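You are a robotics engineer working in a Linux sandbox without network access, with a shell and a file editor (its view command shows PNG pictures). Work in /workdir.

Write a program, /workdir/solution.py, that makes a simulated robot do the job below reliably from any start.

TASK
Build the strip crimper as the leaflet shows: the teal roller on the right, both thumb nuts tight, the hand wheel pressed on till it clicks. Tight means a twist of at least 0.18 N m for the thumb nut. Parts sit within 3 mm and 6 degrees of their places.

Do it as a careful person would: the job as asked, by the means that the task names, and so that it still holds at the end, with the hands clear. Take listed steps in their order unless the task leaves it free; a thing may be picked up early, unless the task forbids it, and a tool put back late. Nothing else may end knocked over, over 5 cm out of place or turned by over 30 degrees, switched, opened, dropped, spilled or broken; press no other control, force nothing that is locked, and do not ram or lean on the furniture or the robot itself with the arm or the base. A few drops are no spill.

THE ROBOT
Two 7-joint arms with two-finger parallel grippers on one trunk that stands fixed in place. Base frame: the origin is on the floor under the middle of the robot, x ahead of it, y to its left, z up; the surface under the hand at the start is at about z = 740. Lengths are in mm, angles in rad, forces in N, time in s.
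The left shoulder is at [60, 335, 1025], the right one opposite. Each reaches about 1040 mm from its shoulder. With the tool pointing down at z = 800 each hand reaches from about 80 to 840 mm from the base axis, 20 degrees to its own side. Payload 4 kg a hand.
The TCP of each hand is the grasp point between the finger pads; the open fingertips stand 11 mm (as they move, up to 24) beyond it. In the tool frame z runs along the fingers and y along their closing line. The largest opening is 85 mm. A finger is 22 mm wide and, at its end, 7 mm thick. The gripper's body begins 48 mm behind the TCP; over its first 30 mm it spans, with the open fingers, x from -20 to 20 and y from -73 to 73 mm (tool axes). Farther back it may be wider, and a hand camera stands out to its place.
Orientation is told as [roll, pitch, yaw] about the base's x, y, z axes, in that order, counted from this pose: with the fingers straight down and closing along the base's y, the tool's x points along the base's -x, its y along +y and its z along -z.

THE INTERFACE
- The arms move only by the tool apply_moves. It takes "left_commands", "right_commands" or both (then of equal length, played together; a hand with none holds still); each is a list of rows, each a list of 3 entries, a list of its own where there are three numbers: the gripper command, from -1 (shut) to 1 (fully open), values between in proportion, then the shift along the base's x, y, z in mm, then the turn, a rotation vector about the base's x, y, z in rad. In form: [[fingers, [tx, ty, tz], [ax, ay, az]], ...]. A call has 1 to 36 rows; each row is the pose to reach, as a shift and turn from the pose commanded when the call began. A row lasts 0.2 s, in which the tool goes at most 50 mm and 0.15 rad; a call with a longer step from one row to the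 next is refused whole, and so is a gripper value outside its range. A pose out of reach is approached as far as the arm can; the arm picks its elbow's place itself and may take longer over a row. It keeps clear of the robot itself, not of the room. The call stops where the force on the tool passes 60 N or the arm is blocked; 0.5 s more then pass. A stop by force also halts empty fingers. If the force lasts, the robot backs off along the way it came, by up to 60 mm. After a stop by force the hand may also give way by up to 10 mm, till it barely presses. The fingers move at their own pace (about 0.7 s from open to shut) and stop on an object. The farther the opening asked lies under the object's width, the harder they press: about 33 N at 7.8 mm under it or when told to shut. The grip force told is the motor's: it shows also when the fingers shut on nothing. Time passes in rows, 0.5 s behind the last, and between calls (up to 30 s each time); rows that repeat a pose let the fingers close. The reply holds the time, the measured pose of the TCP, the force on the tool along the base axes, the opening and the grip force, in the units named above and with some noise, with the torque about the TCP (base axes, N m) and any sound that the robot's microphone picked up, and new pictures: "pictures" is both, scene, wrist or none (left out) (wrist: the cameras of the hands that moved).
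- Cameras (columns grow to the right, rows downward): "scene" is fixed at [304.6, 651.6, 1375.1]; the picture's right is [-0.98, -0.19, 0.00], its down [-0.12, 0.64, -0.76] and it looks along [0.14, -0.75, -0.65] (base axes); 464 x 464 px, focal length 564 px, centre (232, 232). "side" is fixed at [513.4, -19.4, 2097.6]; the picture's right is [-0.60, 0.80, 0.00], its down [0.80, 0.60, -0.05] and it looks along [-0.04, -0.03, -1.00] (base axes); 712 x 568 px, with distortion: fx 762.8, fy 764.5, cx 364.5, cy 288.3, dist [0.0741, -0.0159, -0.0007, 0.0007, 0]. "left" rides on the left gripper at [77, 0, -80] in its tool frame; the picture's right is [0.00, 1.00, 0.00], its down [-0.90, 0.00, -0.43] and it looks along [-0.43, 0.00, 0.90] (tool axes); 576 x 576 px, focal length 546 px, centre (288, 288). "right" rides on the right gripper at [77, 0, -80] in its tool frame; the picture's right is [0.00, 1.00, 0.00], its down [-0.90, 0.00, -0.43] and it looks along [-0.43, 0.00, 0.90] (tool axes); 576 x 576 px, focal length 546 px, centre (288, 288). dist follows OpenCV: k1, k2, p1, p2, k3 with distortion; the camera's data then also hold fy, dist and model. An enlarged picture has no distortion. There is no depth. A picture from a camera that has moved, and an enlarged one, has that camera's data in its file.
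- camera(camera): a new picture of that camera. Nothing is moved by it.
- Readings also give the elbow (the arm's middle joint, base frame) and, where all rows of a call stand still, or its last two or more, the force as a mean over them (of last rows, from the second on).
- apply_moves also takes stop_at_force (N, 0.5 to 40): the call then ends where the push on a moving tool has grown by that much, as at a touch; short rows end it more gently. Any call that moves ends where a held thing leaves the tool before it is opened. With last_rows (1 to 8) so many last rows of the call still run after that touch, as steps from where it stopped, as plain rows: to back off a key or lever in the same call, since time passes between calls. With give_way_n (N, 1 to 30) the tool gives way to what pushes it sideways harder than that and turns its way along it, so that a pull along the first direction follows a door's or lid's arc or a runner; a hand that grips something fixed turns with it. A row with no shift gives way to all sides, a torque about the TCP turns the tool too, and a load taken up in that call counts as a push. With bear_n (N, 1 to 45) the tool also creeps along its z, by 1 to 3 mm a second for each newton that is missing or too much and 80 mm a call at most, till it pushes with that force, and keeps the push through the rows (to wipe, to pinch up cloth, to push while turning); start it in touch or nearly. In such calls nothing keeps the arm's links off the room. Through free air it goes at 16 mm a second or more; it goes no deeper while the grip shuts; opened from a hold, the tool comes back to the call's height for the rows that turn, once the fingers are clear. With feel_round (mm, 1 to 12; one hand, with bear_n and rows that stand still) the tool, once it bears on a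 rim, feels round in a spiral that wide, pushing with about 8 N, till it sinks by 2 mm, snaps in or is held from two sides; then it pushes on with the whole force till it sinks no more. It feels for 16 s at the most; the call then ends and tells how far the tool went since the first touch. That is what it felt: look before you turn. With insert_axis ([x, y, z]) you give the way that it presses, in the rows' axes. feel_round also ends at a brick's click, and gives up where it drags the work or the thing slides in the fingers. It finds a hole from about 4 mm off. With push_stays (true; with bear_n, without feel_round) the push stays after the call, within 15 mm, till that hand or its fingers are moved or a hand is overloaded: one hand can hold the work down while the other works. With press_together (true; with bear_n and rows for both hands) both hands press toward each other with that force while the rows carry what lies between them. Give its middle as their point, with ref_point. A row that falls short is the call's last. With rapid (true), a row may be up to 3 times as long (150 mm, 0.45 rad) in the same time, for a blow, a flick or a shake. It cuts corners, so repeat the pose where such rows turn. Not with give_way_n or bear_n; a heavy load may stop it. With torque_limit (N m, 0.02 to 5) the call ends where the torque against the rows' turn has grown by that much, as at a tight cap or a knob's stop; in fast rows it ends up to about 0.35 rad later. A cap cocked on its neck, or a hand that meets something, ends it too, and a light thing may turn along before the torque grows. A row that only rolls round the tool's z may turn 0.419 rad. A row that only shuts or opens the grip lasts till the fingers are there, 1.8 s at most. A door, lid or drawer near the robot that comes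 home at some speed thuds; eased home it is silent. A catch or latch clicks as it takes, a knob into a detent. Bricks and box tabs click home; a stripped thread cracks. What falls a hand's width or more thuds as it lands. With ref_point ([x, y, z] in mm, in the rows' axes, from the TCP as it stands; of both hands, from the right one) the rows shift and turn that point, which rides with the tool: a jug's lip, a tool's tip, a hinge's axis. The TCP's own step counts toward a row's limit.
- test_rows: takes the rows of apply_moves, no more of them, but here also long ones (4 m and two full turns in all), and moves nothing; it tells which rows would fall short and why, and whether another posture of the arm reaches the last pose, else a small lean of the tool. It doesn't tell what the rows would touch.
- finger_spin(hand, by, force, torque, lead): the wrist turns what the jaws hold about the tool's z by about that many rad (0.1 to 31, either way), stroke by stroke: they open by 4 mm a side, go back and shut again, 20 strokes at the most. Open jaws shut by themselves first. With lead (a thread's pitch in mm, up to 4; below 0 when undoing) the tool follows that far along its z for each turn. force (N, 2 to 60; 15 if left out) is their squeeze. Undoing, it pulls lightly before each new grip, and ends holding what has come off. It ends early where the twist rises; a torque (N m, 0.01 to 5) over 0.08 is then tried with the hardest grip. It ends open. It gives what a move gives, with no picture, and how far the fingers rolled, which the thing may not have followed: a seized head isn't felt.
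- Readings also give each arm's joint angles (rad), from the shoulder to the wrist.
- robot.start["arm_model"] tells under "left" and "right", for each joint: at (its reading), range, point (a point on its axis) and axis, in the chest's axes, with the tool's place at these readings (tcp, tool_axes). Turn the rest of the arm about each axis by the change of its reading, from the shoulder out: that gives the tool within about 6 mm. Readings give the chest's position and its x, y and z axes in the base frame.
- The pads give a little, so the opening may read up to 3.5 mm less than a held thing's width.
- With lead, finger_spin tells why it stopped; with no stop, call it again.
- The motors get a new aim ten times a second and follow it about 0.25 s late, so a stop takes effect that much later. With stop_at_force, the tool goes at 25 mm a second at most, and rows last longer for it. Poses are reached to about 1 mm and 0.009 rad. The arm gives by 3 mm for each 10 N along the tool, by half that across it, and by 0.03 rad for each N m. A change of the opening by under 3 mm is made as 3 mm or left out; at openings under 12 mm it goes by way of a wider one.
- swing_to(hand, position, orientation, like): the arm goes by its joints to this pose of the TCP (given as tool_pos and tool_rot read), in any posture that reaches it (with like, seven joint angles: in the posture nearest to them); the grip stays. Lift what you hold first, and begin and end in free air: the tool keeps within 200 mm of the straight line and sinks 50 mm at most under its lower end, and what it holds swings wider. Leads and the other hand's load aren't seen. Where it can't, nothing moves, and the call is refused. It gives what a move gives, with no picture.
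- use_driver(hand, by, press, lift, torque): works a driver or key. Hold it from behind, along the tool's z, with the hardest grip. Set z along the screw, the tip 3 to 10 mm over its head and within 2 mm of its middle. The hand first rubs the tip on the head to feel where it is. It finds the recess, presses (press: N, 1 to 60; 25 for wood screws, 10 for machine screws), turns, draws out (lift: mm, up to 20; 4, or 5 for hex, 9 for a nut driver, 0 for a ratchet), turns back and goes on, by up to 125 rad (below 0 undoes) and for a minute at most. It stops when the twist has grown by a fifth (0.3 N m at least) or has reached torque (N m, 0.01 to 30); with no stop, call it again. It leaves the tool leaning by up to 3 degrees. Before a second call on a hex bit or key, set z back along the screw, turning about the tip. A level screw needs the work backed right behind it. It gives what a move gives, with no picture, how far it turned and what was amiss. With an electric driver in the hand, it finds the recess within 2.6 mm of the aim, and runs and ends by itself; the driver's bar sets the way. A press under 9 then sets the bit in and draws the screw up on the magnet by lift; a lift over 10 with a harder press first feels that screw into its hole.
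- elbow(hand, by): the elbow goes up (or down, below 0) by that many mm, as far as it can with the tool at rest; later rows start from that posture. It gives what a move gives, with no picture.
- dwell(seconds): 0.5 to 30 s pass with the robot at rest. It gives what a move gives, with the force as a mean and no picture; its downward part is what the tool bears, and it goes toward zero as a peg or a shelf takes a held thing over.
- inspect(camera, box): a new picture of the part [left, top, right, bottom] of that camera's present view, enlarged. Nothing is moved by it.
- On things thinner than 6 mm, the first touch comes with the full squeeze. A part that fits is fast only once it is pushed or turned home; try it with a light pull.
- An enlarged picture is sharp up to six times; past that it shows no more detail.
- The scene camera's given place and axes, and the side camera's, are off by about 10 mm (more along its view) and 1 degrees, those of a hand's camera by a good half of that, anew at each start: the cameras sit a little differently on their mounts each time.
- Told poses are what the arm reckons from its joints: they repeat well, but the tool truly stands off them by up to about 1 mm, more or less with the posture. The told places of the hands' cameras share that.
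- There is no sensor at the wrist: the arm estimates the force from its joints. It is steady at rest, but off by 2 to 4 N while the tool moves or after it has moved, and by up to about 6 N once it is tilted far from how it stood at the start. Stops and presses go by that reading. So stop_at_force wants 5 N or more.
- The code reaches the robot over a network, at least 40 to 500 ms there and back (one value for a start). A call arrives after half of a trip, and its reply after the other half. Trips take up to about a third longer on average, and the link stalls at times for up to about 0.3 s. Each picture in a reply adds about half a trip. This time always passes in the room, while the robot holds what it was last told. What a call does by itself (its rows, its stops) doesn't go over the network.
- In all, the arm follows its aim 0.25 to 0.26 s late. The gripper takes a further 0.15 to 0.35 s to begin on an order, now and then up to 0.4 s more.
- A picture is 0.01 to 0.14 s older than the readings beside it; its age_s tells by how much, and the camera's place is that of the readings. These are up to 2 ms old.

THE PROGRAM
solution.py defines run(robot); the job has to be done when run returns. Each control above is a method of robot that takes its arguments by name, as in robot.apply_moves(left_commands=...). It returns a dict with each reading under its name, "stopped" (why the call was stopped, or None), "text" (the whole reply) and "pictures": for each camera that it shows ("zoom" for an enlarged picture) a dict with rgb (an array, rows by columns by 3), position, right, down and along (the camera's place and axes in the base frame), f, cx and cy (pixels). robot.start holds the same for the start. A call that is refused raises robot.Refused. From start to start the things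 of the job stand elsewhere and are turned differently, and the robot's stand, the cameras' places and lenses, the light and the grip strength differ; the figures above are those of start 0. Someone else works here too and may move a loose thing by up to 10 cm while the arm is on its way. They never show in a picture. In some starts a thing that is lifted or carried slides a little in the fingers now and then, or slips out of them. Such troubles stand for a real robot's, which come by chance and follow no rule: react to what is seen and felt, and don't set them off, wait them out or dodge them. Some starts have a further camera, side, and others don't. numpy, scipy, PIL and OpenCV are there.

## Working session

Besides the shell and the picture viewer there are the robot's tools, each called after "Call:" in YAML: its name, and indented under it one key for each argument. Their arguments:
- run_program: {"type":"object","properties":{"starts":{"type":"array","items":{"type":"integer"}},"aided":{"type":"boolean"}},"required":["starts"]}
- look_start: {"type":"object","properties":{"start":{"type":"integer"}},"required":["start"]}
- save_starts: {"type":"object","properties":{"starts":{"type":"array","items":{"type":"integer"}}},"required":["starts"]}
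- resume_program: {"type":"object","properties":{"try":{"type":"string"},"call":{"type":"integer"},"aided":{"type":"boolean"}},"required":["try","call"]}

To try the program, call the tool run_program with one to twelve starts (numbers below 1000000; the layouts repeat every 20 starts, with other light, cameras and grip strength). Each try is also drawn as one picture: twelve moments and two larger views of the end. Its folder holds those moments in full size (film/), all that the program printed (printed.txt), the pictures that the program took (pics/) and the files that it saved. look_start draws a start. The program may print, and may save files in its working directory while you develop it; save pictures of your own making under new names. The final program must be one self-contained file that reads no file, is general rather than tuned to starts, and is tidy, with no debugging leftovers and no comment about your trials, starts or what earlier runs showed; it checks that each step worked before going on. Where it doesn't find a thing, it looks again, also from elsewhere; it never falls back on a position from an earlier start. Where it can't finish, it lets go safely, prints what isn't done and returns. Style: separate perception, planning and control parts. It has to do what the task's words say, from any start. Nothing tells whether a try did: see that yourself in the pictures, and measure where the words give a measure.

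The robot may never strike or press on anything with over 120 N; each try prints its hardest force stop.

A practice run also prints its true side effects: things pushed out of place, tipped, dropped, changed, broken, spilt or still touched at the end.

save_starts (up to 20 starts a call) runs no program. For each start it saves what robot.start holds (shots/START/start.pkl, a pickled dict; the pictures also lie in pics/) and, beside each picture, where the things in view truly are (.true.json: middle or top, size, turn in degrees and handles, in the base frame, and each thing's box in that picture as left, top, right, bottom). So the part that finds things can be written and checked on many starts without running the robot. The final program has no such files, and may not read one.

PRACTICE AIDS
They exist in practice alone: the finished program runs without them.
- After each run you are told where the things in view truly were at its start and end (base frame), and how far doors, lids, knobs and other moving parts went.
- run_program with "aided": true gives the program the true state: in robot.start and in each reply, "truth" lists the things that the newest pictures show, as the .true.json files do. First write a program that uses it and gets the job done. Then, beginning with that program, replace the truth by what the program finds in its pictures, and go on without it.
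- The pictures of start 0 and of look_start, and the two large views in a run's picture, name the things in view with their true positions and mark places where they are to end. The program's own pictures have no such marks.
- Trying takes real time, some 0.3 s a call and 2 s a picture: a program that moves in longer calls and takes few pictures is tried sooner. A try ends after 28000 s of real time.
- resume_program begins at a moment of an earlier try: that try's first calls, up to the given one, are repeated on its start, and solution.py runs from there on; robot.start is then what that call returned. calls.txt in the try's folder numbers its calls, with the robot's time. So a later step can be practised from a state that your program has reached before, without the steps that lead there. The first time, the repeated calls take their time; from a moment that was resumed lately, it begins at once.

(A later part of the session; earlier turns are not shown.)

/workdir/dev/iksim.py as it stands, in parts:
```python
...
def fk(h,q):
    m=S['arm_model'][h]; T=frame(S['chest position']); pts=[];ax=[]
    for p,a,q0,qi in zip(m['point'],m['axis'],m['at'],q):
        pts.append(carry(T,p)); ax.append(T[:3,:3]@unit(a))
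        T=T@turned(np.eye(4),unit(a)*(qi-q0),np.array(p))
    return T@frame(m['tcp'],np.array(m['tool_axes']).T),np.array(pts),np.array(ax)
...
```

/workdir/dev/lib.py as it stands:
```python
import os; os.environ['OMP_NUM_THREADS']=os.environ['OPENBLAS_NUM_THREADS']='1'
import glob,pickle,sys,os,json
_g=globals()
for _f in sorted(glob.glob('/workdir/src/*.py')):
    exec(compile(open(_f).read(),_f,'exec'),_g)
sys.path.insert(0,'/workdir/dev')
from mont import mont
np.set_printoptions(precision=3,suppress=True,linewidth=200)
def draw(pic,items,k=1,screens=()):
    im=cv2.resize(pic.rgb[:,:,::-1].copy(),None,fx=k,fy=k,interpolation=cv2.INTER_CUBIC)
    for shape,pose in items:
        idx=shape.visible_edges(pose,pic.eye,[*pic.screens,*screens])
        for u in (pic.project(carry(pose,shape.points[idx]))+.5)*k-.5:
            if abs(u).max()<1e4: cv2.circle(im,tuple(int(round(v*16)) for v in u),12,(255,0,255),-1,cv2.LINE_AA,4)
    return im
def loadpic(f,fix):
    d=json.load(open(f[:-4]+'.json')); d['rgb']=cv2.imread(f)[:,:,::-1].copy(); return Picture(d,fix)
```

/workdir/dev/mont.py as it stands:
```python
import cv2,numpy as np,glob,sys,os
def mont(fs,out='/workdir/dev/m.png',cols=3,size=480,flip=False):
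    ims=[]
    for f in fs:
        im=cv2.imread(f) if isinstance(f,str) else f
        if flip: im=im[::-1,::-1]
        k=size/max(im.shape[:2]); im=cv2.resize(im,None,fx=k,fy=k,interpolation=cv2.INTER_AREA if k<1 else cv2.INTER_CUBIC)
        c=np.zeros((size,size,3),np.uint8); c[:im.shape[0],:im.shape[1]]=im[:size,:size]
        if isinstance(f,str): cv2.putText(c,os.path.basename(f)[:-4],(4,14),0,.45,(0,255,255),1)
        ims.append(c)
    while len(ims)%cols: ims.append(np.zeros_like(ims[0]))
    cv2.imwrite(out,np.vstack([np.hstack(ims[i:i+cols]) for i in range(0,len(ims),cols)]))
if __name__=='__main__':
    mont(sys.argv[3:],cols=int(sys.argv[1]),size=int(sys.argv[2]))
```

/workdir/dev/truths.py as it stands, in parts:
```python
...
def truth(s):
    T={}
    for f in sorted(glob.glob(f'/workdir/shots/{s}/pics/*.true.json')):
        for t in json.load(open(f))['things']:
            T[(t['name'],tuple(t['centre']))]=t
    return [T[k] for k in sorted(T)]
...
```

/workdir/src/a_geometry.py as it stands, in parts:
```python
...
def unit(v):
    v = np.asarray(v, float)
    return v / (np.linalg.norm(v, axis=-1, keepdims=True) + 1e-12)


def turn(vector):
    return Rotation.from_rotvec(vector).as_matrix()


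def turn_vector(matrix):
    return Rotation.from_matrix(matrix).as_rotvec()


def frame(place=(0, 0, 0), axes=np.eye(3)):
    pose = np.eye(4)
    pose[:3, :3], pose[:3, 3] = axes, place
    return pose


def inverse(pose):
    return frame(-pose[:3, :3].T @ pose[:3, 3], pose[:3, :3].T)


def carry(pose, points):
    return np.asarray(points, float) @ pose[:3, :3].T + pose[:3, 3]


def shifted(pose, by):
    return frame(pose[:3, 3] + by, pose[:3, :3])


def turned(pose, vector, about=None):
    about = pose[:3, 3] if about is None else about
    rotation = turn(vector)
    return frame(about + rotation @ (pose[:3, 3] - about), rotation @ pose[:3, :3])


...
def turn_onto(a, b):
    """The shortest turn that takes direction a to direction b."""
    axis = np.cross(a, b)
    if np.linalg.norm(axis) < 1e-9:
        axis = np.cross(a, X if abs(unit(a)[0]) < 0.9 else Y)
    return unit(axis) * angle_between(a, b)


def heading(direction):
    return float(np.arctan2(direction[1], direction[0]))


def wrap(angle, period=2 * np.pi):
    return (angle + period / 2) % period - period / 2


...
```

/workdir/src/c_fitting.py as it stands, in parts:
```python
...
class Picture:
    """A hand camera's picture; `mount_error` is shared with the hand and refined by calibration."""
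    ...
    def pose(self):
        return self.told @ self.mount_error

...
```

View /workdir/dev/m.png

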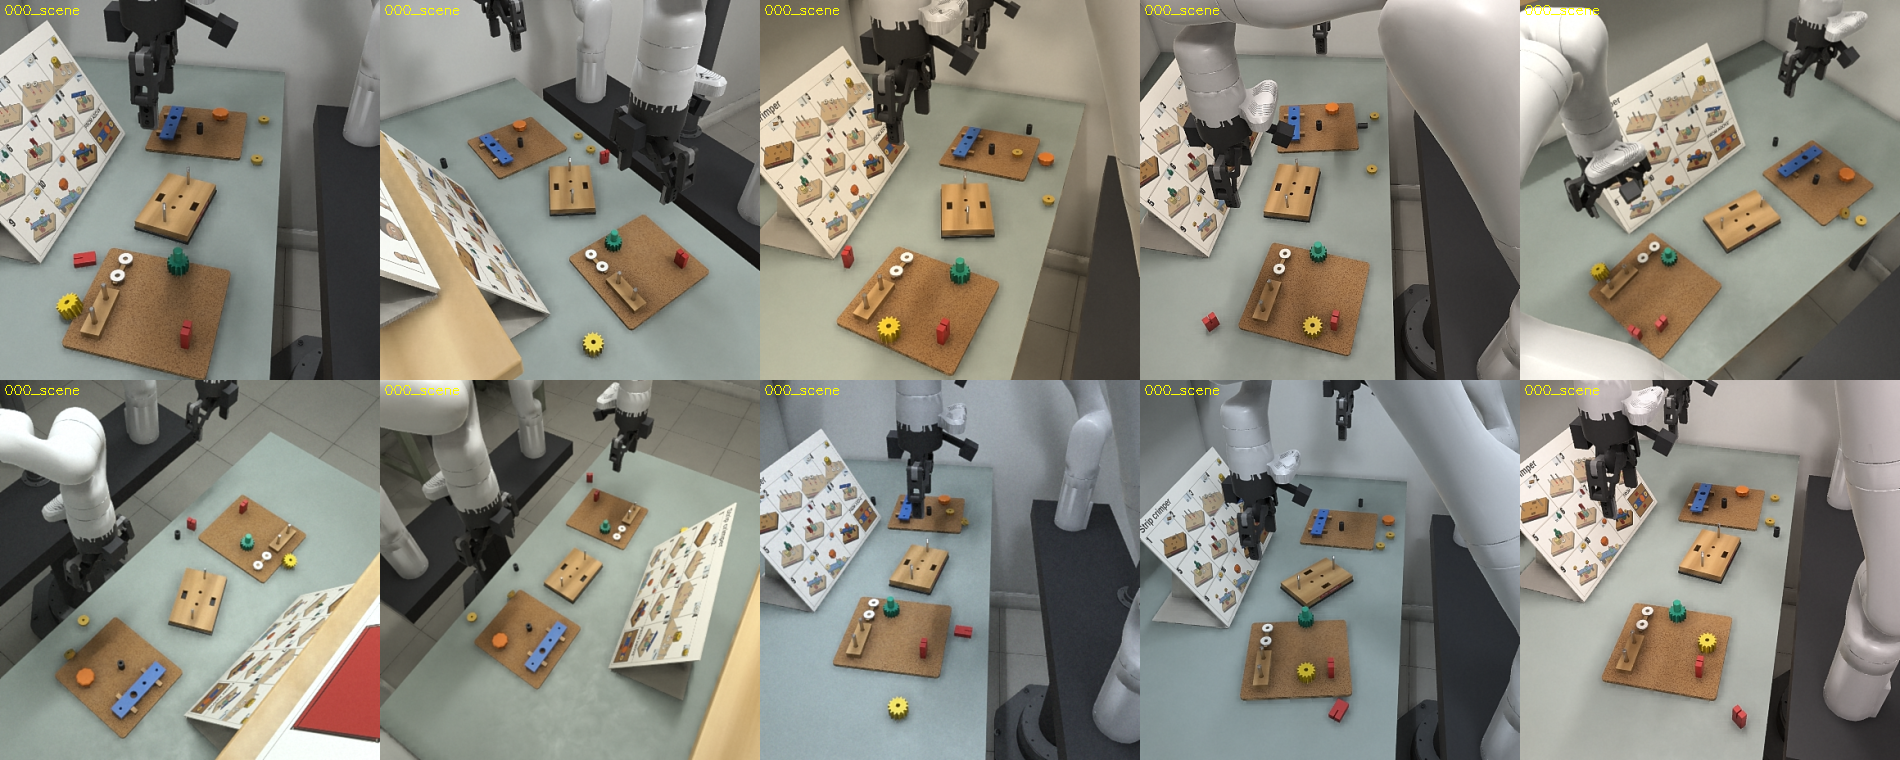

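```bash
cd /workdir/dev; cat > t1.py <<'E'
from iksim import *
for h in('left','right'):
    T,p,a=fk(h,np.zeros(7)); print(h,'\n',T,'\n',p,'\n',a)
E
python t1.py; ls ../runs; ls ../runs/003_start0 ../runs/003_start0/pics | head -80; cat ../runs/007_start0/printed.txt | tail -50 | cut -c1-250
```

```text
left 
 [[  -1.      -0.      -0.      59.808]
 [   0.      -1.      -0.     328.669]
 [  -0.      -0.       1.    2069.502]
 [   0.       0.       0.       1.   ]] 
 [[  59.9    329.9    896.5  ]
 [  59.88   335.301 1024.9  ]
 [  59.85   341.677 1235.306]
 [  59.91   335.287 1445.637]
 [  59.891  328.88  1654.08 ]
 [  59.902  328.715 1760.002]
 [  59.895  328.608 1927.402]] 
 [[ 0.  0. -1.]
 [ 0.  1.  0.]
 [ 0.  0.  1.]
 [-0.  1.  0.]
 [-0. -0.  1.]
 [ 0.  1.  0.]
 [-0. -0.  1.]]
right 
 [[  -1.       0.       0.      59.907]
 [  -0.      -1.      -0.    -328.771]
 [   0.      -0.       1.    2069.515]
 [   0.       0.       0.       1.   ]] 
 [[  59.9   -330.1    896.5  ]
 [  59.947 -335.513 1024.9  ]
 [  59.944 -341.849 1235.278]
 [  59.959 -335.474 1445.671]
 [  59.999 -329.127 1654.05 ]
 [  59.984 -328.987 1760.015]
 [  59.983 -328.784 1927.415]] 
 [[ 0.  0.  1.]
 [ 0.  1.  0.]
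 [ 0.  0. -1.]
 [-0.  1.  0.]
 [ 0.  0. -1.]
 [-0.  1.  0.]
 [-0.  0. -1.]]
002_start0
003_start0
004_start0
005_start0
006_start0
007_start0
../runs/003_start0:
calls.txt
film
film.png
pics
printed.txt
solution.py

../runs/003_start0/pics:
000_left.json
000_left.png
000_right.json
000_right.png
000_scene.json
000_scene.png
000_side.json
000_side.png
003_zoom.json
003_zoom.png
006_zoom.json
006_zoom.png
008_zoom.json
008_zoom.png
010_zoom.json
010_zoom.png
013_zoom.json
013_zoom.png
015_zoom.json
015_zoom.png
018_zoom.json
018_zoom.png
020_zoom.json
020_zoom.png
022_zoom.json
022_zoom.png
025_zoom.json
025_zoom.png
027_zoom.json
027_zoom.png
030_zoom.json
030_zoom.png
034_zoom.json
034_zoom.png
036_zoom.json
036_zoom.png
038_zoom.json
038_zoom.png
041_zoom.json
041_zoom.png
043_zoom.json
043_zoom.png
047_zoom.json
047_zoom.png
049_zoom.json
049_zoom.png
052_zoom.json
052_zoom.png
054_zoom.json
054_zoom.png
059_zoom.json
059_zoom.png
right_finger_force: 0.0
right_joint angles: [-0.679, 1.192, -1.107, 2.032, 0.607, 0.36, 1.038]
right_elbow: [356.9, -581.1, 1185.9]
right joints allow a turn about the tool's z of: [5.76, -2.618]
the right upper arm leant on something, up to 44 N
chest position: [-0.1, 2.0, 1024.9]
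chest axes: [[1.0, 0.0001, 0.0003], [-0.0001, 1.0, -0.0021], [-0.0003, 0.0021, 1.0]]
hardest press of base, trunk or arm so far: 44 N
t: 58.2
left_tool_pos: [379.2, 379.8, 1000.0]
left_tool_rot: [0.004, -0.002, 0.501]
left_wrist_force: [0.5, 0.6, -0.2]
left_torque: [-0.02, 0.15, 0.01]
left_opening: 85.0
left_finger_force: 0.0
left_joint angles: [-0.527, 0.112, -0.41, 1.909, 0.054, 1.129, 2.737]
left_elbow: [95.9, 358.0, 1443.0]
right_tool_pos: [450.2, -115.2, 800.0]
right_tool_rot: [0.003, 0.789, -1.567]
right_wrist_force: [-1.0, 1.7, 0.7]
right_torque: [-0.28, -0.22, -0.21]
right_opening: 25.2
right_finger_force: 0.0
right_joint angles: [-0.602, 1.063, -0.904, 2.035, -0.103, 0.304, 1.707]
right_elbow: [355.9, -543.0, 1233.9]
the right upper arm leant on something, up to 56 N
chest position: [0.0, -0.1, 1024.7]
chest axes: [[1.0, 0.0, 0.0], [0.0, 1.0, 0.0], [0.0, 0.0, 1.0]]
hardest press of base, trunk or arm so far: 53 N
t: 61.5
left_tool_pos: [379.2, 379.8, 1000.0]
left_tool_rot: [0.004, -0.002, 0.501]
left_wrist_force: [0.3, -0.1, -0.8]
left_torque: [-0.07, 0.09, -0.04]
left_opening: 85.0
left_finger_force: 0.1
left_joint angles: [-0.527, 0.112, -0.41, 1.909, 0.054, 1.129, 2.737]
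left_elbow: [95.9, 358.0, 1443.0]
right_tool_pos: [449.9, -115.3, 799.8]
right_tool_rot: [0.002, 0.788, -1.569]
right_wrist_force: [-0.2, 1.3, 0.0]
right_torque: [-0.29, -0.16, -0.13]
right_opening: 25.2
right_finger_force: 0.1
right_joint angles: [-0.195, 0.82, -0.257, 2.051, -1.159, 0.665, 2.66]
right_elbow: [360.1, -395.2, 1313.0]
right hand out of reach, approached as far as the arm can: row 1
chest position: [0.0, -0.1, 1024.7]
chest axes: [[1.0, 0.0, 0.0], [0.0, 1.0, 0.0], [0.0, 0.0, 1.0]]
hardest press of base, trunk or arm so far: 53 N
```

```bash
mkdir -p /workdir/src && cd /workdir && cat > src/f_arm.py <<'E'
# =============================================================================
# Planning: what an arm can reach, and the ways between poses
# =============================================================================

DOWN = np.diag([-1.0, 1.0, -1.0])


def tool_axes(yaw, tilt=(0, 0, 0)):
    return turn(tilt) @ turn(yaw * Z) @ DOWN


def yaw_and_tilt(axes):
    tilt = turn_onto(-Z, axes[:, 2])
    return heading((turn(-tilt) @ axes @ DOWN)[:, 0]), tilt


class Arm:
    """An arm's geometry, taken with the elbow straight above the line from shoulder to wrist."""

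    def __init__(self, model, chest):
        points = np.array(model['point'])
        self.shoulder = points[1] + chest
        self.outward = np.sign(self.shoulder[1])
        self.upper = np.linalg.norm(points[3] - points[1])
        self.fore = np.linalg.norm(points[5] - points[3])
        self.hand = np.linalg.norm(model['tcp'] - points[5])
        self.roll_sense = np.sign(np.dot(model['axis'][6], model['tool_axes'][2]))

    def wrist(self, poses):
        return poses[..., :3, 3] - self.hand * poses[..., :3, 2]

    def posture(self, poses):
        """For each pose: shoulder-wrist span, elbow's place, and the three wrist angles."""
        line = self.wrist(poses) - self.shoulder
        span = np.linalg.norm(line, axis=1)
        along = line / span[:, None]
        side = unit(np.cross(Z, along))
        share = np.clip((self.upper ** 2 + span ** 2 - self.fore ** 2) / (2 * self.upper * span), -1, 1)[:, None]
        elbow = self.upper * (share * along + np.sqrt(1 - share ** 2) * np.cross(along, side))
        fore = unit(line - elbow)
        local = np.stack([np.cross(side, fore), side, fore], 1) @ poses[:, :3, :3] * (-1, -1, 1)
        twist = np.arctan2(local[:, 1, 2], local[:, 0, 2])
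        roll = np.arctan2(local[:, 2, 1], -local[:, 2, 0])
        return span, self.shoulder + elbow, twist, np.arccos(np.clip(local[:, 2, 2], -1, 1)), roll

    def strain(self, poses):
        """How near each pose is to the arm's limits: 0 is easy, infinity is out of reach."""
        span, _, twist, bend, roll = self.posture(poses)
        total = np.zeros(len(poses))
        for value, easy, limit in ((span, 660, 715), (-span, -310, -262), (abs(twist), 1.3, 2.3),
                                   (bend, 1.7, 1.98), (-bend, -0.7, -0.3), (abs(roll), 2.2, 2.8),
                                   (-self.outward * poses[:, 1, 3], 120, 270)):
            excess = np.maximum((value - easy) / (limit - easy), 0)
            total += np.where(excess > 1, np.inf, excess ** 2)
        return total

    def swivel(self, pose, elbow):
        """How far the elbow has swung outward from straight up."""
        along = unit(self.wrist(pose) - self.shoulder)
        side = unit(np.cross(Z, along))
        return self.outward * np.arctan2((elbow - self.shoulder) @ side, (elbow - self.shoulder) @ np.cross(along, side))

    def sweep(self, start, goal, roll, pace):
        """Poses round the shoulder from start to goal, turning the way that the last joint allows."""
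        (yaw, tilt), (goal_yaw, goal_tilt) = yaw_and_tilt(start[:3, :3]), yaw_and_tilt(goal[:3, :3])
        here, there = (np.array([np.hypot(*p[:2]), heading(p), p[2]])
                       for p in (start[:3, 3] - self.shoulder, goal[:3, 3] - self.shoulder))
        length = np.linalg.norm((there - here) * (1, max(here[0], there[0]), 1))
        ways = []
        for swing in wrap(goal_yaw - yaw) + 2 * np.pi * np.array([0, -1, 1]):
            count = int(max(length / pace, (abs(swing) + np.linalg.norm(goal_tilt - tilt)) / 0.13)) + 1
            shares = np.arange(1, count + 1) / count
            reach, bearing, height = (here + shares[:, None] * (there - here)).T
            poses = np.tile(np.eye(4), (count, 1, 1))
            poses[:, :3, 3] = self.shoulder + np.c_[reach * np.cos(bearing), reach * np.sin(bearing), height]
            poses[:, :3, :3] = (turn(tilt + shares[:, None] * (goal_tilt - tilt))
                                @ turn(np.outer(yaw + shares * swing, Z)) @ DOWN)
            ways.append((abs(np.unwrap(np.r_[roll, self.posture(poses)[4]])[-1]), poses))
        return min(ways, key=lambda way: way[0])[1]


def straight(start, goal, pace, turn_pace=0.1):
    shift, swing = goal[:3, 3] - start[:3, 3], turn_vector(goal[:3, :3] @ start[:3, :3].T)
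    count = int(max(np.linalg.norm(shift) / pace, np.linalg.norm(swing) / turn_pace)) + 1
    return [shifted(turned(start, swing * n / count), shift * n / count) for n in range(1, count + 1)]
E
cat > src/h_hand.py <<'E'
# =============================================================================
# Control: one hand
# =============================================================================

class Setback(Exception):
    """A step did not work out; the job looks again and goes on from there."""


class Hand:
    """One arm with its gripper and camera. Its poses are in the frame of its own pictures."""

    def __init__(self, robot, side):
        self.robot, self.side = robot, side
        self.arm = Arm(robot.start['arm_model'][side], np.array(robot.start['chest position']))
        self.mount_error = np.eye(4)
        self.offsets = [np.zeros(6)]
        self.fingers = 1.0
        self.read(robot.start)
        self.aim = self.pose

    def read(self, reply):
        self.reply = reply
        axes = Rotation.from_euler('xyz', reply[f'{self.side}_tool_rot']).as_matrix() @ DOWN
        self.reading = frame(reply[f'{self.side}_tool_pos'], axes)
        offset = np.mean(self.offsets[-8:], 0)
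        self.pose = shifted(turned(self.reading, offset[3:]), offset[:3])
        self.opening = reply[f'{self.side}_opening']
        self.elbow = np.array(reply[f'{self.side}_elbow'])
        self.roll = self.arm.roll_sense * reply[f'{self.side}_joint angles'][6]
        self.force = np.array(reply.get(f'{self.side}_mean force', reply[f'{self.side}_wrist_force']))
        self.stopped = reply['stopped']

    def play(self, poses, rest=0, **options):
        """Runs through at most 36 poses in one call; true if nothing stopped it."""
        start, poses = self.aim, [*poses, *[poses[-1]] * rest]
        rows = [[self.fingers, (pose[:3, 3] - start[:3, 3]).tolist(),
                 turn_vector(pose[:3, :3] @ start[:3, :3].T).tolist()] for pose in poses]
        self.read(self.robot.apply_moves(**{f'{self.side}_commands': rows}, **options))
        self.aim = poses[-1]
        if 'on the row' in self.reply['text']:
            way = unit(poses[-1][:3, 3] - start[:3, 3])
            self.aim = shifted(poses[-1], way * (way @ (self.pose - poses[-1])[:3, 3]))
        elif self.stopped or 'measured one' in self.reply['text']:
            self.aim = self.pose
        return not self.stopped

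    def follow(self, poses, rest=2):
        """Follows a way through free air, piece by piece, keeping the elbow up."""
        poses = list(poses)
        while poses:
            count = 1
            while count < min(len(poses), 30) and self.drift_to(poses[count]) < 1:
                count += 1
            piece, poses = poses[:count], poses[count:]
            if not self.play(piece, 0 if poses else rest):
                raise Setback(f'the {self.side} arm was stopped: {self.stopped}')
            if np.linalg.norm(self.pose[:3, 3] - piece[-1][:3, 3]) > 15:
                raise Setback(f'the {self.side} arm fell short')
            if not -0.6 < self.arm.swivel(self.pose, self.elbow) < 0.35:
                self.raise_elbow()

    def drift_to(self, pose):
        """A measure of how far the elbow may swing on the way to that pose; 1 is enough for one call."""
        swing = turn_vector(pose[:3, :3] @ self.aim[:3, :3].T)
        return abs(swing[2]) / 1.1 + np.hypot(*swing[:2]) / 0.4 + np.linalg.norm((pose - self.aim)[:2, 3]) / 600

    def raise_elbow(self):
        aim = self.aim
        self.read(self.robot.elbow(hand=self.side, by=200))
        if self.stopped or 'measured one' in self.reply['text']:
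            self.aim = self.pose
            self.play(straight(self.aim, aim, 10), 1)

    def set_opening(self, width):
        self.fingers = float(np.interp(width, OPENINGS, FINGER_COMMANDS))
        self.play([self.aim], 2)

    def look(self, point=None, size=None):
        """A picture of the whole view, or of `size` mm round a point."""
        if point is None:
            reply = self.robot.camera(camera=self.side)
            data = reply['pictures'][self.side]
        else:
            camera = self.robot.start['pictures'][self.side]
            width = len(camera['rgb'])
            local = carry(inverse(self.pose @ CAMERA_MOUNT @ self.mount_error), point)
            half = np.clip(camera['f'] * size / local[2], width / 6, width) / 2
            middle = np.clip((camera['cx'], camera['cy']) + camera['f'] * local[:2] / local[2], half, width - half)
            reply = self.robot.inspect(camera=self.side, box=np.r_[middle - half, middle + half].round().tolist())
            data = reply['pictures']['zoom']
        picture = Picture(data, self.mount_error)
        self.offsets.append(np.r_[(picture.tool - self.reading)[:3, 3],
                                  turn_vector(picture.tool[:3, :3] @ self.reading[:3, :3].T)])
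        self.pose = picture.tool
        return picture
E
cat > src/b_parts.py <<'E'
OPENINGS = (0, 12.2, 25.2, 42.3, 64.4, 85)
FINGER_COMMANDS = (-1, -0.7, -0.4, 0, 0.5, 1)
E
cat > dev/build.py <<'E'
import glob,sys
parts=[open(f).read().strip('\n') for f in sorted(glob.glob('/workdir/src/*.py'))]
parts+=[open(f).read().strip('\n') for f in sys.argv[1:]]
open('/workdir/solution.py','w').write('\n\n\n'.join(parts)+'\n')
E
cat > dev/x_survey.py <<'E'
def run(robot):
    import pickle
    log=[]
    def keep(tag,h,p):
        log.append(dict(tag=tag,h=h.side,rgb=p.rgb,told=p.told,f=p.focal,c=p.centre+.5,opening=h.opening,joints=h.reply[h.side+'_joint angles'],elbow=h.elbow,aim=h.aim,reading=h.reading))
    hands=[Hand(robot,s) for s in('left','right')]
    def go(h,place,yaw,pitch):
        o=h.arm.outward; place=np.array(place)*(1,o,1)
        goal=frame(place,tool_axes(o*yaw,pitch*Y))
        h.follow(h.arm.sweep(h.aim,goal,h.roll,40))
        print(h.side,place,np.round(h.reply[h.side+'_joint angles'],2),np.round([v[0] for v in h.arm.posture(goal[None])[2:]],2),np.round(h.arm.swivel(h.pose,h.elbow),2),h.elbow,np.round((h.pose-goal)[:3,3],1))
    first=max(hands,key=lambda h:abs(h.pose[1,3])*-1)
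    other=[h for h in hands if h is not first][0]
    go(other,(350,390,1060),.7,0)
    for h in(first,other):
        for place,yaw,pitch in(((380,50,1090),0,.3),((500,50,1090),0,0),((500,230,1090),.25,0),((380,230,1090),.25,.3),((380,390,1090),.65,.3),((500,390,1090),.6,0)):
            go(h,place,yaw,pitch); keep('survey',h,h.look())
        go(h,(350,390,1060),.7,0)
        keep('finger',h,h.look())
        h.set_opening(25); keep('finger',h,h.look(carry(h.pose,(0,0,8)),65))
        print(h.reply['text'][-300:])
        h.set_opening(85)
    print(list(robot.camera(camera='left')))
    pickle.dump(log,open('log.pkl','wb'))
E
python dev/build.py dev/x_survey.py; python -c "import solution"
```

```text
(no output)
```

Call:
run_program:
  starts: [0,6]

```text
start 0: the program ran to its end; ended at 56 s after 41 calls; force stops 0; side effects: none; picture: runs/008_start0/film.png
truly, at the start (base frame, mm): crimper base middle [446.0, 4.0, 775.0], turned -102.0 degrees; axle pin middle [515.0, 289.0, 772.0], turned -94.0 degrees; thick washer middle [508.0, 195.0, 758.0], turned -94.0 degrees; spacer middle [599.0, -300.0, 753.0], turned 151.0 degrees; slotted strip guide middle [375.0, 289.0, 767.0], turned -94.0 degrees; axle pin middle [512.0, 244.0, 772.0], turned -94.0 degrees; thick washer middle [506.0, 157.0, 758.0], turned -94.0 degrees; spacer middle [445.0, -265.0, 761.0], turned -90.0 degrees; slotted strip guide middle [580.0, 161.0, 746.0], turned -69.0 degrees; short fluted roller middle [565.0, 265.0, 756.0], turned -71.0 degrees; necked fluted roller middle [414.0, 154.0, 771.0], turned -12.0 degrees; top plate middle [515.0, -280.0, 762.0], turned -90.0 degrees; thumb nut middle [303.0, -181.0, 746.0], turned -80.0 degrees;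 thumb nut middle [297.0, -350.0, 746.0], turned 167.0 degrees; hand wheel middle [405.0, -338.0, 759.0], turned -90.0 degrees; board of frame parts middle [450.0, -280.0, 750.0], turned -90.0 degrees
truly, at the end (base frame, mm): crimper base middle [446.0, 4.0, 775.0], turned -102.0 degrees; axle pin middle [515.0, 289.0, 772.0], turned -94.0 degrees; thick washer middle [508.0, 195.0, 758.0], turned -94.0 degrees; spacer middle [599.0, -300.0, 753.0], turned 151.0 degrees; slotted strip guide middle [375.0, 289.0, 767.0], turned -94.0 degrees; axle pin middle [512.0, 244.0, 772.0], turned -94.0 degrees; thick washer middle [506.0, 157.0, 758.0], turned -94.0 degrees; spacer middle [445.0, -265.0, 761.0], turned -90.0 degrees; slotted strip guide middle [580.0, 161.0, 746.0], turned -69.0 degrees; short fluted roller middle [565.0, 265.0, 756.0], turned -71.0 degrees; necked fluted roller middle [414.0, 154.0, 771.0], turned -12.0 degrees; top plate middle [515.0, -280.0, 762.0], turned -90.0 degrees; thumb nut middle [303.0, -181.0, 746.0], turned -80.0 degrees; thumb nut middle [297.0, -350.0, 746.0], turned 167.0 degrees; hand wheel middle [405.0, -338.0, 759.0], turned -90.0 degrees; board of frame parts middle [450.0, -280.0, 750.0], turned -90.0 degrees
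  50. 1090.] [ 0.29  0.51 -0.55  1.16  0.04  1.75  2.34] [-0.17  1.77  2.52] 0.33 [ 255.   278.1 1393.8] [-0.4  0.2  0. ]
left [ 500.   50. 1090.] [ 0.32  0.56 -0.49  1.02  0.25  1.62  2.4 ] [0.   1.6  2.57] 0.33 [ 270.9  266.  1383.1] [-0.4  0.1  0.1]
left [ 500.  230. 1090.] [-0.07  0.37 -0.44  1.3   0.15  1.51  2.54] [0.   1.5  2.66] 0.21 [ 208.1  346.1 1418.1] [-0.4 -0.1 -0.4]
left [ 380.  230. 1090.] [-0.1   0.31 -0.47  1.43  0.03  1.72  2.52] [-0.07  1.72  2.64] 0.19 [ 183.   348.9 1427. ] [-0.2 -0.   0.4]
left [ 380.  390. 1090.] [-0.37  0.27 -0.3   1.46  0.1   1.73  2.56] [0.04 1.72 2.62] 0.11 [ 161.9  375.  1430.9] [-0.6 -0.2  0.3]
left [ 500.  390. 1090.] [-0.35  0.34 -0.31  1.32  0.1   1.5   2.59] [0.   1.49 2.67] 0.14 [ 187.   383.1 1423. ] [-0.4 -0.4  0.5]
left [ 350.  390. 1060.] [-0.48 -0.02 -0.27  1.83 -0.    1.32  2.66] [0.   1.33 2.63] -0.01 [  49.9  330.9 1445. ] [-0.8 -0.6 -0.4]
0
right_finger_force: 0.0
right_joint angles: [-0.946, -0.003, -0.726, 1.819, -0.003, 1.323, 2.663]
right_elbow: [51.0, -329.1, 1445.9]
left joints allow a turn about the tool's z of: [0.349, -5.585]
chest position: [-0.1, -0.1, 1024.9]
chest axes: [[1.0, 0.0, 0.0], [0.0, 1.0, 0.0], [0.0, 0.0, 1.0]]
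right [ 380.  -50. 1090.] [ 0.37  0.48 -0.4   1.17 -0.02  1.75  2.39] [ 0.17  1.77 -2.52] 0.24 [ 242.  -266.1 1398.8] [-0.2  0.2 -0.1]
right [ 500.  -50. 1090.] [ 0.4   0.54 -0.33  1.02  0.16  1.61  2.47] [ 0.    1.6  -2.57] 0.22 [ 259.1 -252.  1387. ] [-0.5 -0.7  0. ]
right [ 500. -230. 1090.] [ 0.04  0.35 -0.27  1.31  0.09  1.5   2.6 ] [ 0.    1.5  -2.66] 0.13 [ 202.  -330.2 1420.9] [-0.6 -0.4  0.4]
right [ 380. -230. 1090.] [ 0.05  0.28 -0.26  1.44 -0.02  1.72  2.59] [ 0.07  1.72 -2.64] 0.1 [ 176.  -330.2 1428.9] [-0.3 -0.9 -0.1]
right [ 380. -390. 1090.] [-0.21  0.25 -0.09  1.47  0.06  1.72  2.62] [-0.04  1.72 -2.62] 0.03 [ 161.  -357.  1432.2] [-0.5 -0.6  0. ]
right [ 500. -390. 1090.] [-0.22  0.32 -0.11  1.33  0.03  1.49  2.65] [ 0.    1.49 -2.66] 0.05 [ 188.2 -362.8 1424. ] [-0.6 -0.4  0.1]
right [ 350. -390. 1060.] [-0.3  -0.02 -0.09  1.83 -0.    1.33  2.65] [ 0.    1.33 -2.63] -0.01 [  48.9 -332.  1444.9] [-0.6 -0.6  0.4]

right_finger_force: 0.0
right_joint angles: [-0.297, -0.019, -0.087, 1.834, -0.002, 1.326, 2.653]
right_elbow: [50.1, -332.7, 1444.9]
right joints allow a turn about the tool's z of: [5.585, -0.349]
chest position: [-0.1, -0.1, 1024.9]
chest axes: [[1.0, 0.0, 0.0], [0.0, 1.0, 0.0], [0.0, 0.0, 1.0]]
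['stopped', 'text', 'taken', 'pictures']

start 6: the program ran to its end; ended at 53 s after 44 calls; force stops 0; side effects: none; picture: runs/008_start6/film.png
truly, at the start (base frame, mm): crimper base middle [485.0, -177.0, 775.0], turned -86.0 degrees; axle pin middle [524.0, 139.0, 772.0], turned -93.0 degrees; thick washer middle [519.0, 45.0, 758.0], turned -93.0 degrees; spacer middle [289.0, -273.0, 753.0], turned 174.0 degrees; slotted strip guide middle [384.0, 137.0, 767.0], turned -93.0 degrees; axle pin middle [522.0, 94.0, 772.0], turned -93.0 degrees; thick washer middle [517.0, 7.0, 758.0], turned -93.0 degrees; spacer middle [445.0, -415.0, 761.0], turned -90.0 degrees; slotted strip guide middle [292.0, 82.0, 759.0], turned -61.0 degrees; short fluted roller middle [499.0, 191.0, 756.0], turned 142.0 degrees; necked fluted roller middle [453.0, 1.0, 771.0], turned -66.0 degrees; top plate middle [515.0, -430.0, 762.0], turned -90.0 degrees; thumb nut middle [285.0, -320.0, 746.0], turned 17.0 degrees; thumb nut middle [314.0, -400.0, 746.0], turned 127.0 degrees; hand wheel middle [405.0, -488.0, 759.0], turned -90.0 degrees; board of frame parts middle [450.0, -430.0, 750.0], turned -90.0 degrees
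truly, at the end (base frame, mm): crimper base middle [485.0, -177.0, 775.0], turned -86.0 degrees; axle pin middle [524.0, 139.0, 772.0], turned -93.0 degrees; thick washer middle [519.0, 45.0, 758.0], turned -93.0 degrees; spacer middle [289.0, -273.0, 753.0], turned 174.0 degrees; slotted strip guide middle [384.0, 137.0, 767.0], turned -93.0 degrees; axle pin middle [522.0, 94.0, 772.0], turned -93.0 degrees; thick washer middle [517.0, 7.0, 758.0], turned -93.0 degrees; spacer middle [445.0, -415.0, 761.0], turned -90.0 degrees; slotted strip guide middle [292.0, 82.0, 759.0], turned -61.0 degrees; short fluted roller middle [499.0, 191.0, 756.0], turned 142.0 degrees; necked fluted roller middle [453.0, 1.0, 771.0], turned -66.0 degrees; top plate middle [515.0, -430.0, 762.0], turned -90.0 degrees; thumb nut middle [285.0, -320.0, 746.0], turned 17.0 degrees; thumb nut middle [314.0, -400.0, 746.0], turned 127.0 degrees; hand wheel middle [405.0, -488.0, 759.0], turned -90.0 degrees; board of frame parts middle [450.0, -430.0, 750.0], turned -90.0 degrees
 1090.] [ 0.35  0.49 -0.43  1.17 -0.01  1.75  2.38] [-0.17  1.76  2.52] 0.25 [ 244.9  267.8 1398.2] [-0.4  0.4  0.3]
left [ 500.   50. 1090.] [ 0.37  0.55 -0.38  1.01  0.2   1.61  2.44] [0.   1.6  2.56] 0.26 [ 264.   256.1 1385.1] [-0.2 -0.7  0.1]
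left [ 500.  230. 1090.] [ 0.03  0.35 -0.29  1.31  0.1   1.5   2.58] [0.   1.5  2.66] 0.13 [ 201.9  331.  1421.1] [-1.2 -0.3 -0.3]
left [ 380.  230. 1090.] [ 0.    0.29 -0.32  1.44 -0.    1.72  2.57] [-0.07  1.72  2.64] 0.13 [ 178.   335.9 1429.2] [-0.6 -0.2  0.1]
left [ 380.  390. 1090.] [-0.26  0.26 -0.15  1.46  0.07  1.72  2.6 ] [0.04 1.72 2.62] 0.06 [ 161.   362.1 1432. ] [-1.2 -1.2  0.3]
left [ 500.  390. 1090.] [-0.26  0.32 -0.17  1.33  0.05  1.49  2.63] [0.   1.49 2.67] 0.08 [ 188.1  369.1 1424. ] [-0.2 -0.2  0.5]
left [ 350.  390. 1060.] [-0.35 -0.02 -0.14  1.83 -0.    1.32  2.66] [0.   1.33 2.63] -0.0 [  49.   332.  1445.1] [-0.9 -1.   0.6]
g: 85.3
right_finger_force: 0.1
right_joint angles: [0.119, -0.035, 0.318, 1.847, 0.01, 1.323, 2.635]
right_elbow: [48.1, -337.0, 1445.0]
left joints allow a turn about the tool's z of: [0.349, -5.585]
chest position: [0.1, 0.1, 1024.8]
chest axes: [[1.0, 0.0, 0.0], [0.0, 1.0, 0.0], [0.0, 0.0, 1.0]]
right [ 380.  -50. 1090.] [ 0.61  0.45  0.04  1.18 -0.18  1.77  2.55] [ 0.17  1.76 -2.52] -0.01 [ 214.  -227.9 1402.9] [ 0.3 -0.6  0. ]
right [ 500.  -50. 1090.] [ 0.59  0.51  0.06  1.03 -0.03  1.6   2.6 ] [ 0.    1.6  -2.56] -0.02 [ 233.9 -219.1 1391.1] [-0.5 -0.5  1.1]
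right [ 500. -230. 1090.] [ 0.32  0.33  0.16  1.31 -0.05  1.5   2.72] [ 0.    1.5  -2.66] -0.06 [ 192.  -291.1 1422. ] [-0.8 -0.9  0.4]
right [ 380. -230. 1090.] [ 0.35  0.26  0.16  1.45 -0.1   1.72  2.7 ] [ 0.07  1.72 -2.64] -0.05 [ 166.1 -297.  1431. ] [-0.8 -1.2  0.5]
right [ 380. -390. 1090.] [ 0.09  0.25  0.31  1.48 -0.01  1.71  2.72] [-0.04  1.72 -2.63] -0.09 [ 165.  -326.1 1432.3] [-1.  -1.4  0.2]
right [ 500. -390. 1090.] [ 0.09  0.32  0.33  1.35 -0.1   1.49  2.78] [ 0.    1.49 -2.67] -0.12 [ 192.9 -323.9 1424. ] [-0.6 -0.9 -0.3]
right [ 350. -390. 1060.] [ 0.1  -0.04  0.3   1.85  0.01  1.32  2.64] [ 0.    1.33 -2.63] 0.02 [  48.  -337.1 1445. ] [-1.6 -0.8 -0.4]
: 25.8
right_finger_force: 0.1
right_joint angles: [0.105, -0.033, 0.304, 1.848, 0.01, 1.323, 2.637]
right_elbow: [48.0, -337.1, 1445.0]
right joints allow a turn about the tool's z of: [5.585, -0.349]
chest position: [0.1, 0.1, 1024.8]
chest axes: [[1.0, 0.0, 0.0], [0.0, 1.0, 0.0], [0.0, 0.0, 1.0]]
['stopped', 'text', 'taken', 'pictures']
```

```bash
cd /workdir; cat >> dev/lib.py <<'E'
def unlog(l,fix=None):
    t=l['told']
    return Picture(dict(rgb=l['rgb'],position=t[:3,3],right=t[:3,0],down=t[:3,1],along=t[:3,2],f=l['f'],cx=l['c'][0],cy=l['c'][1]),np.eye(4) if fix is None else fix)
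def bgr(l): return l['rgb'][:,:,::-1].copy()
E
cd dev; python - <<'E'
from lib import *
L=pickle.load(open('/workdir/runs/008_start6/log.pkl','rb'))
mont([bgr(l) for l in L],cols=4,size=480,flip=True)
E
```

```text
(no output)
```

View /workdir/dev/m.png

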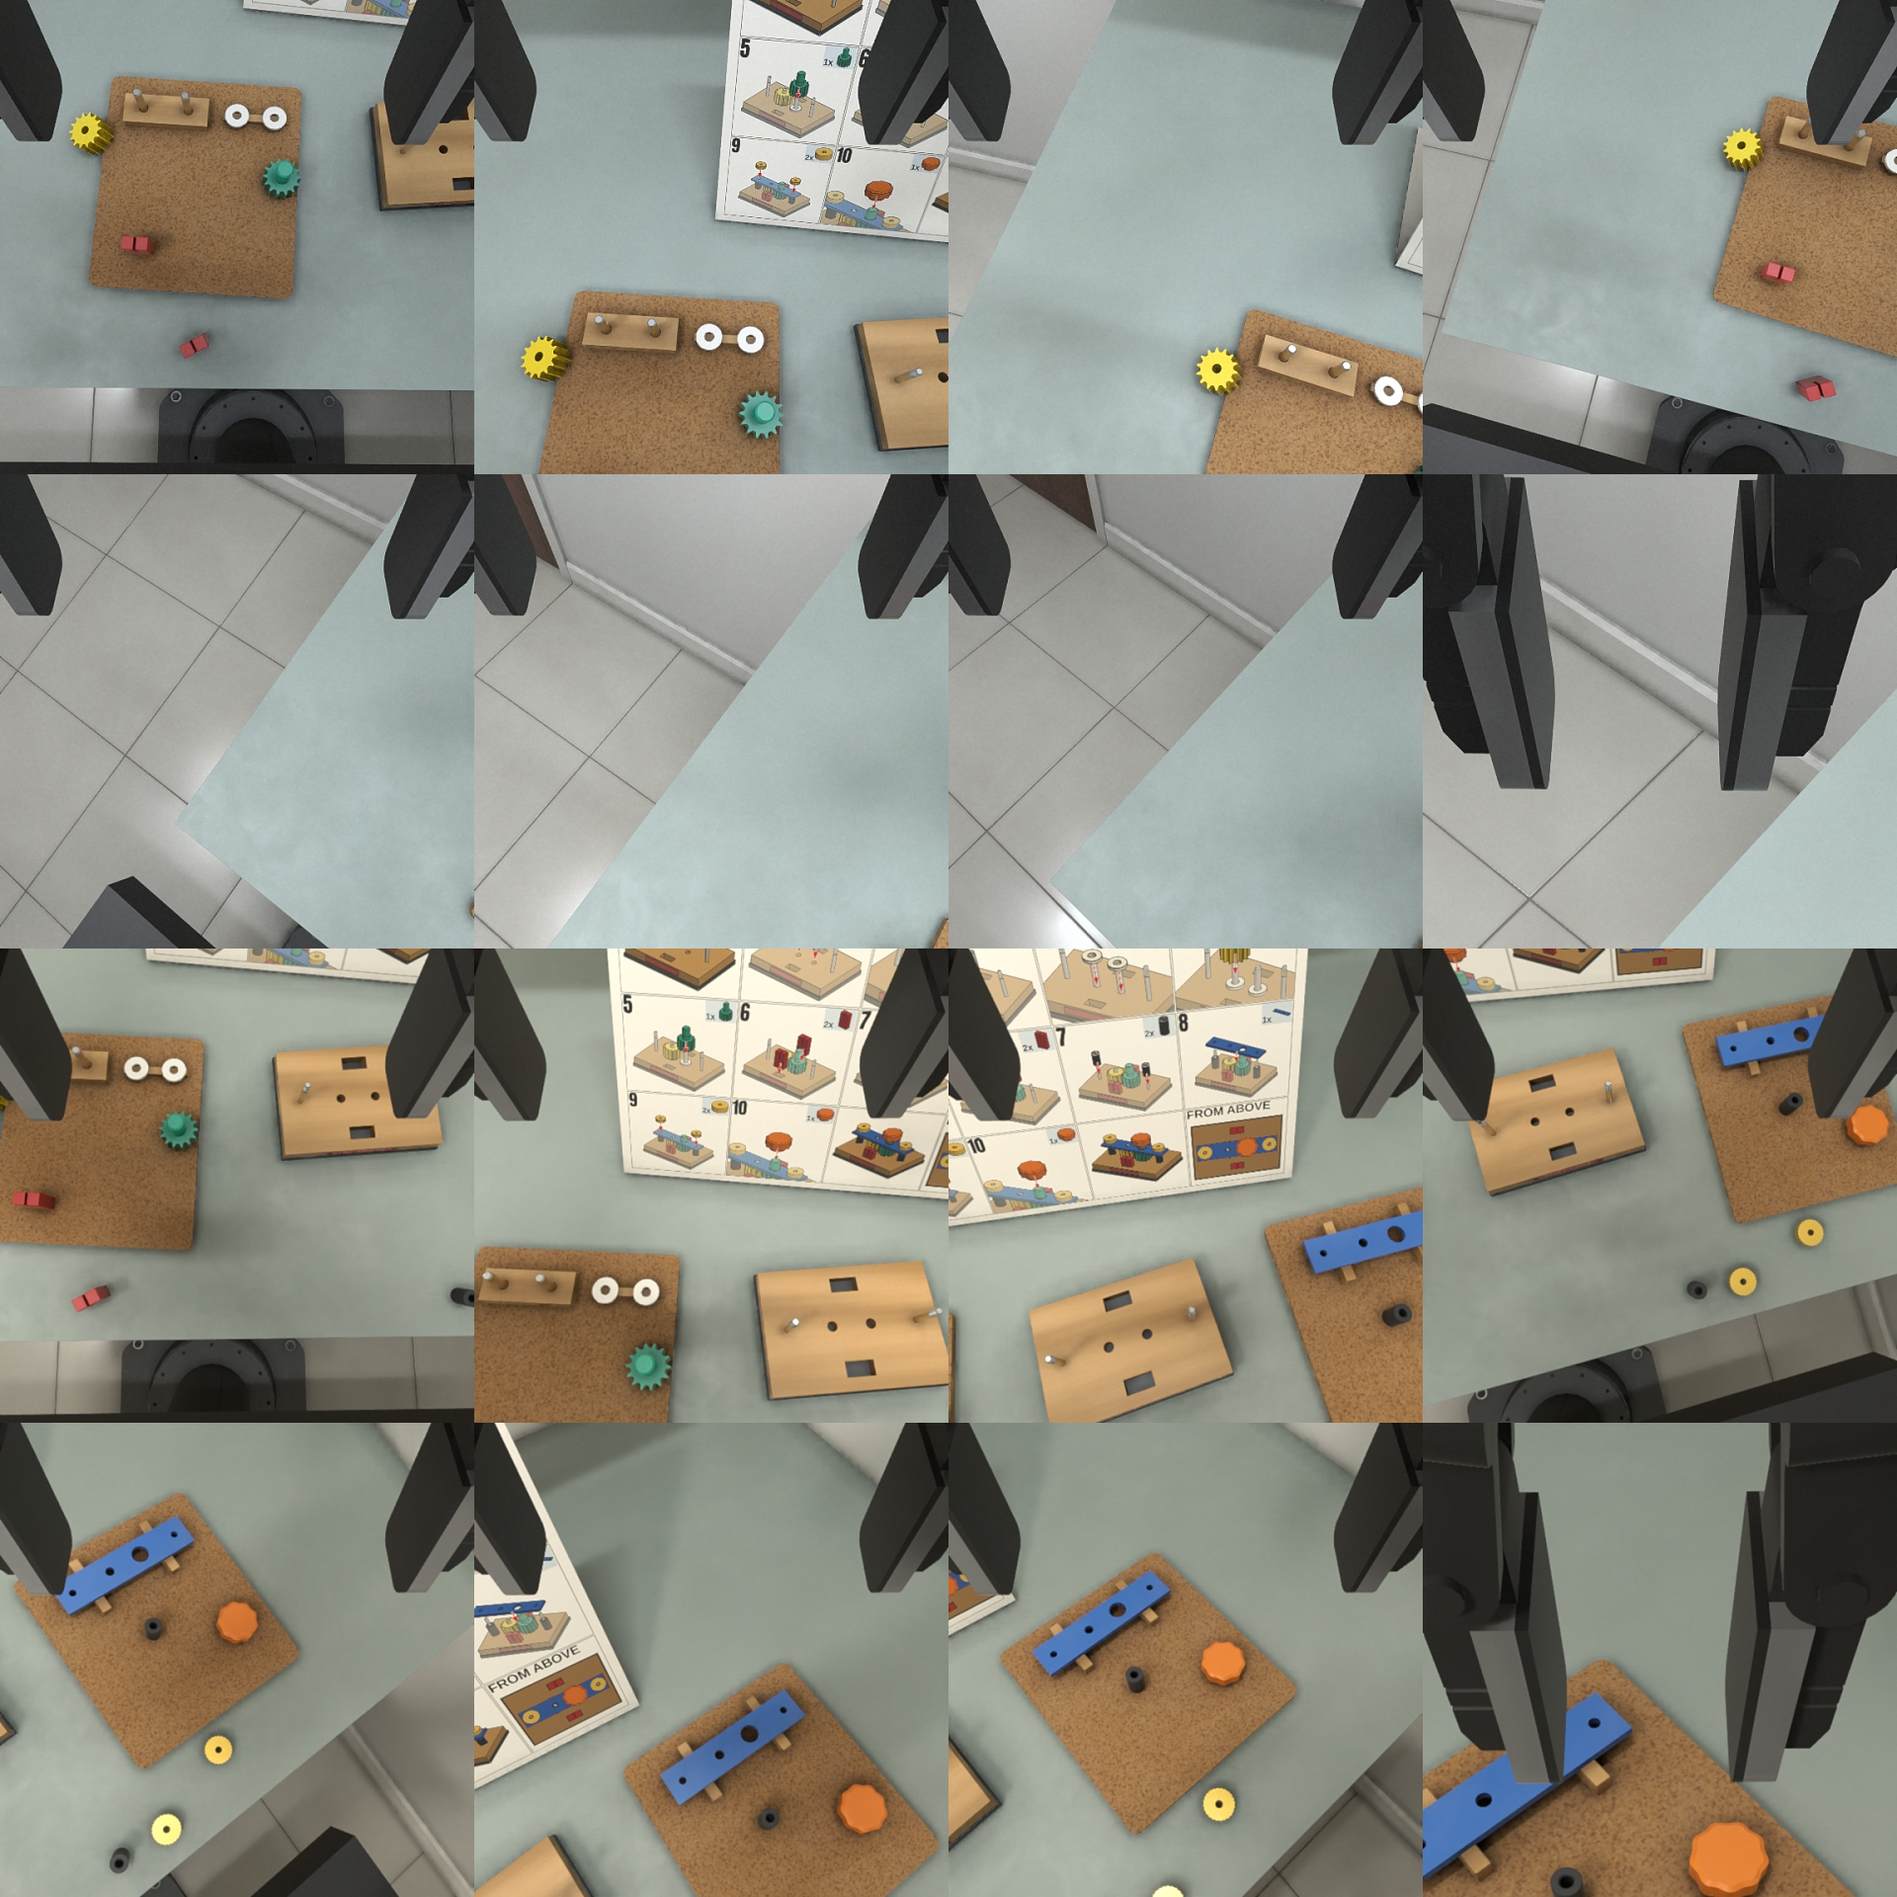

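```bash
cd /workdir; cat > dev/x_survey.py <<'E'
class Spy:
    def __init__(s,robot):
        s.robot=robot; s.start=robot.start; s.Refused=robot.Refused; s.truth={}; s.note(robot.start)
    def note(s,r):
        t=r.get('truth') or []
        for k in (t['things'] if isinstance(t,dict) else t):
            s.truth[(k['name'],tuple(k['centre']))]=k
    def __getattr__(s,n):
        def f(**k):
            r=getattr(s.robot,n)(**k); s.note(r); return r
        return f
def run(robot):
    import pickle
    robot=Spy(robot)
    log=[]
    def keep(tag,h,p,t=None):
        log.append(dict(tag=tag,h=h.side,rgb=p.rgb,told=p.told,f=p.focal,c=p.centre+.5,opening=h.opening,joints=h.reply[h.side+'_joint angles'],elbow=h.elbow,aim=h.aim,reading=h.reading,t=t))
    hands=[Hand(robot,s) for s in('left','right')]
    def go(h,place,yaw,pitch):
        o=h.arm.outward; place=np.array(place)*(1,o,1)
        goal=frame(place,tool_axes(o*yaw,pitch*Y))
        h.follow(h.arm.sweep(h.aim,goal,h.roll,40))
    first=max(hands,key=lambda h:abs(h.pose[1,3])*-1)
    other=[h for h in hands if h is not first][0]
    try:
      go(other,(380,380,1060),.6,0)
      for h in(first,other):
        for place,yaw,pitch in(((380,50,1090),0,.3),((520,50,1090),0,0),((520,220,1090),.2,0),((380,220,1090),.2,.3),((380,370,1090),.5,.3),((520,370,1090),.5,0)):
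            go(h,place,yaw,pitch); keep('survey',h,h.look())
        go(h,(380,380,1060),.6,0)
        h.set_opening(60); keep('finger',h,h.look(carry(h.pose,(0,0,4)),95))
        h.set_opening(25); keep('finger',h,h.look(carry(h.pose,(0,0,8)),65))
        h.set_opening(85)
      for h in hands:
        T=[t for t in robot.truth.values() if 'board' not in t['name'] and (('base' in t['name']) or (t['centre'][1]>-30)==(h.side=='left'))]
        seen=set()
        for t in sorted(T,key=lambda t:abs(t['centre'][1])):
            c=np.array(t['centre'])
            if t['name'] in('axle pin','thick washer'):
                if t['name'] in seen: continue
                seen.add(t['name'])
            phi=heading(c-h.arm.shoulder); yaw=phi+h.arm.outward*.6
            R=tool_axes(yaw)
            for off,side in((.25,-.2),(.62,.25)) if c[0]<600 else ((.45,-.3),(.62,.3)):
                d=R@unit([-np.tan(off),np.tan(side),1])
                eye=c-d*(985-c[2])/-d[2]
                goal=frame(eye-R@CAMERA_MOUNT[:3,3],R)
                if not np.isfinite(h.arm.strain(goal[None])[0]): continue
                h.follow(h.arm.sweep(h.aim,goal,h.roll,40))
                keep('part',h,h.look(c,200 if max(t['size'])>100 else 90),t)
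        go(h,(380,380,1060),.6,0)
    except Setback as e: print(e)
    pickle.dump(dict(log=log,truth=list(robot.truth.values()),model=robot.start['arm_model']),open('log.pkl','wb'))
E
python dev/build.py dev/x_survey.py
```

```text
(no output)
```

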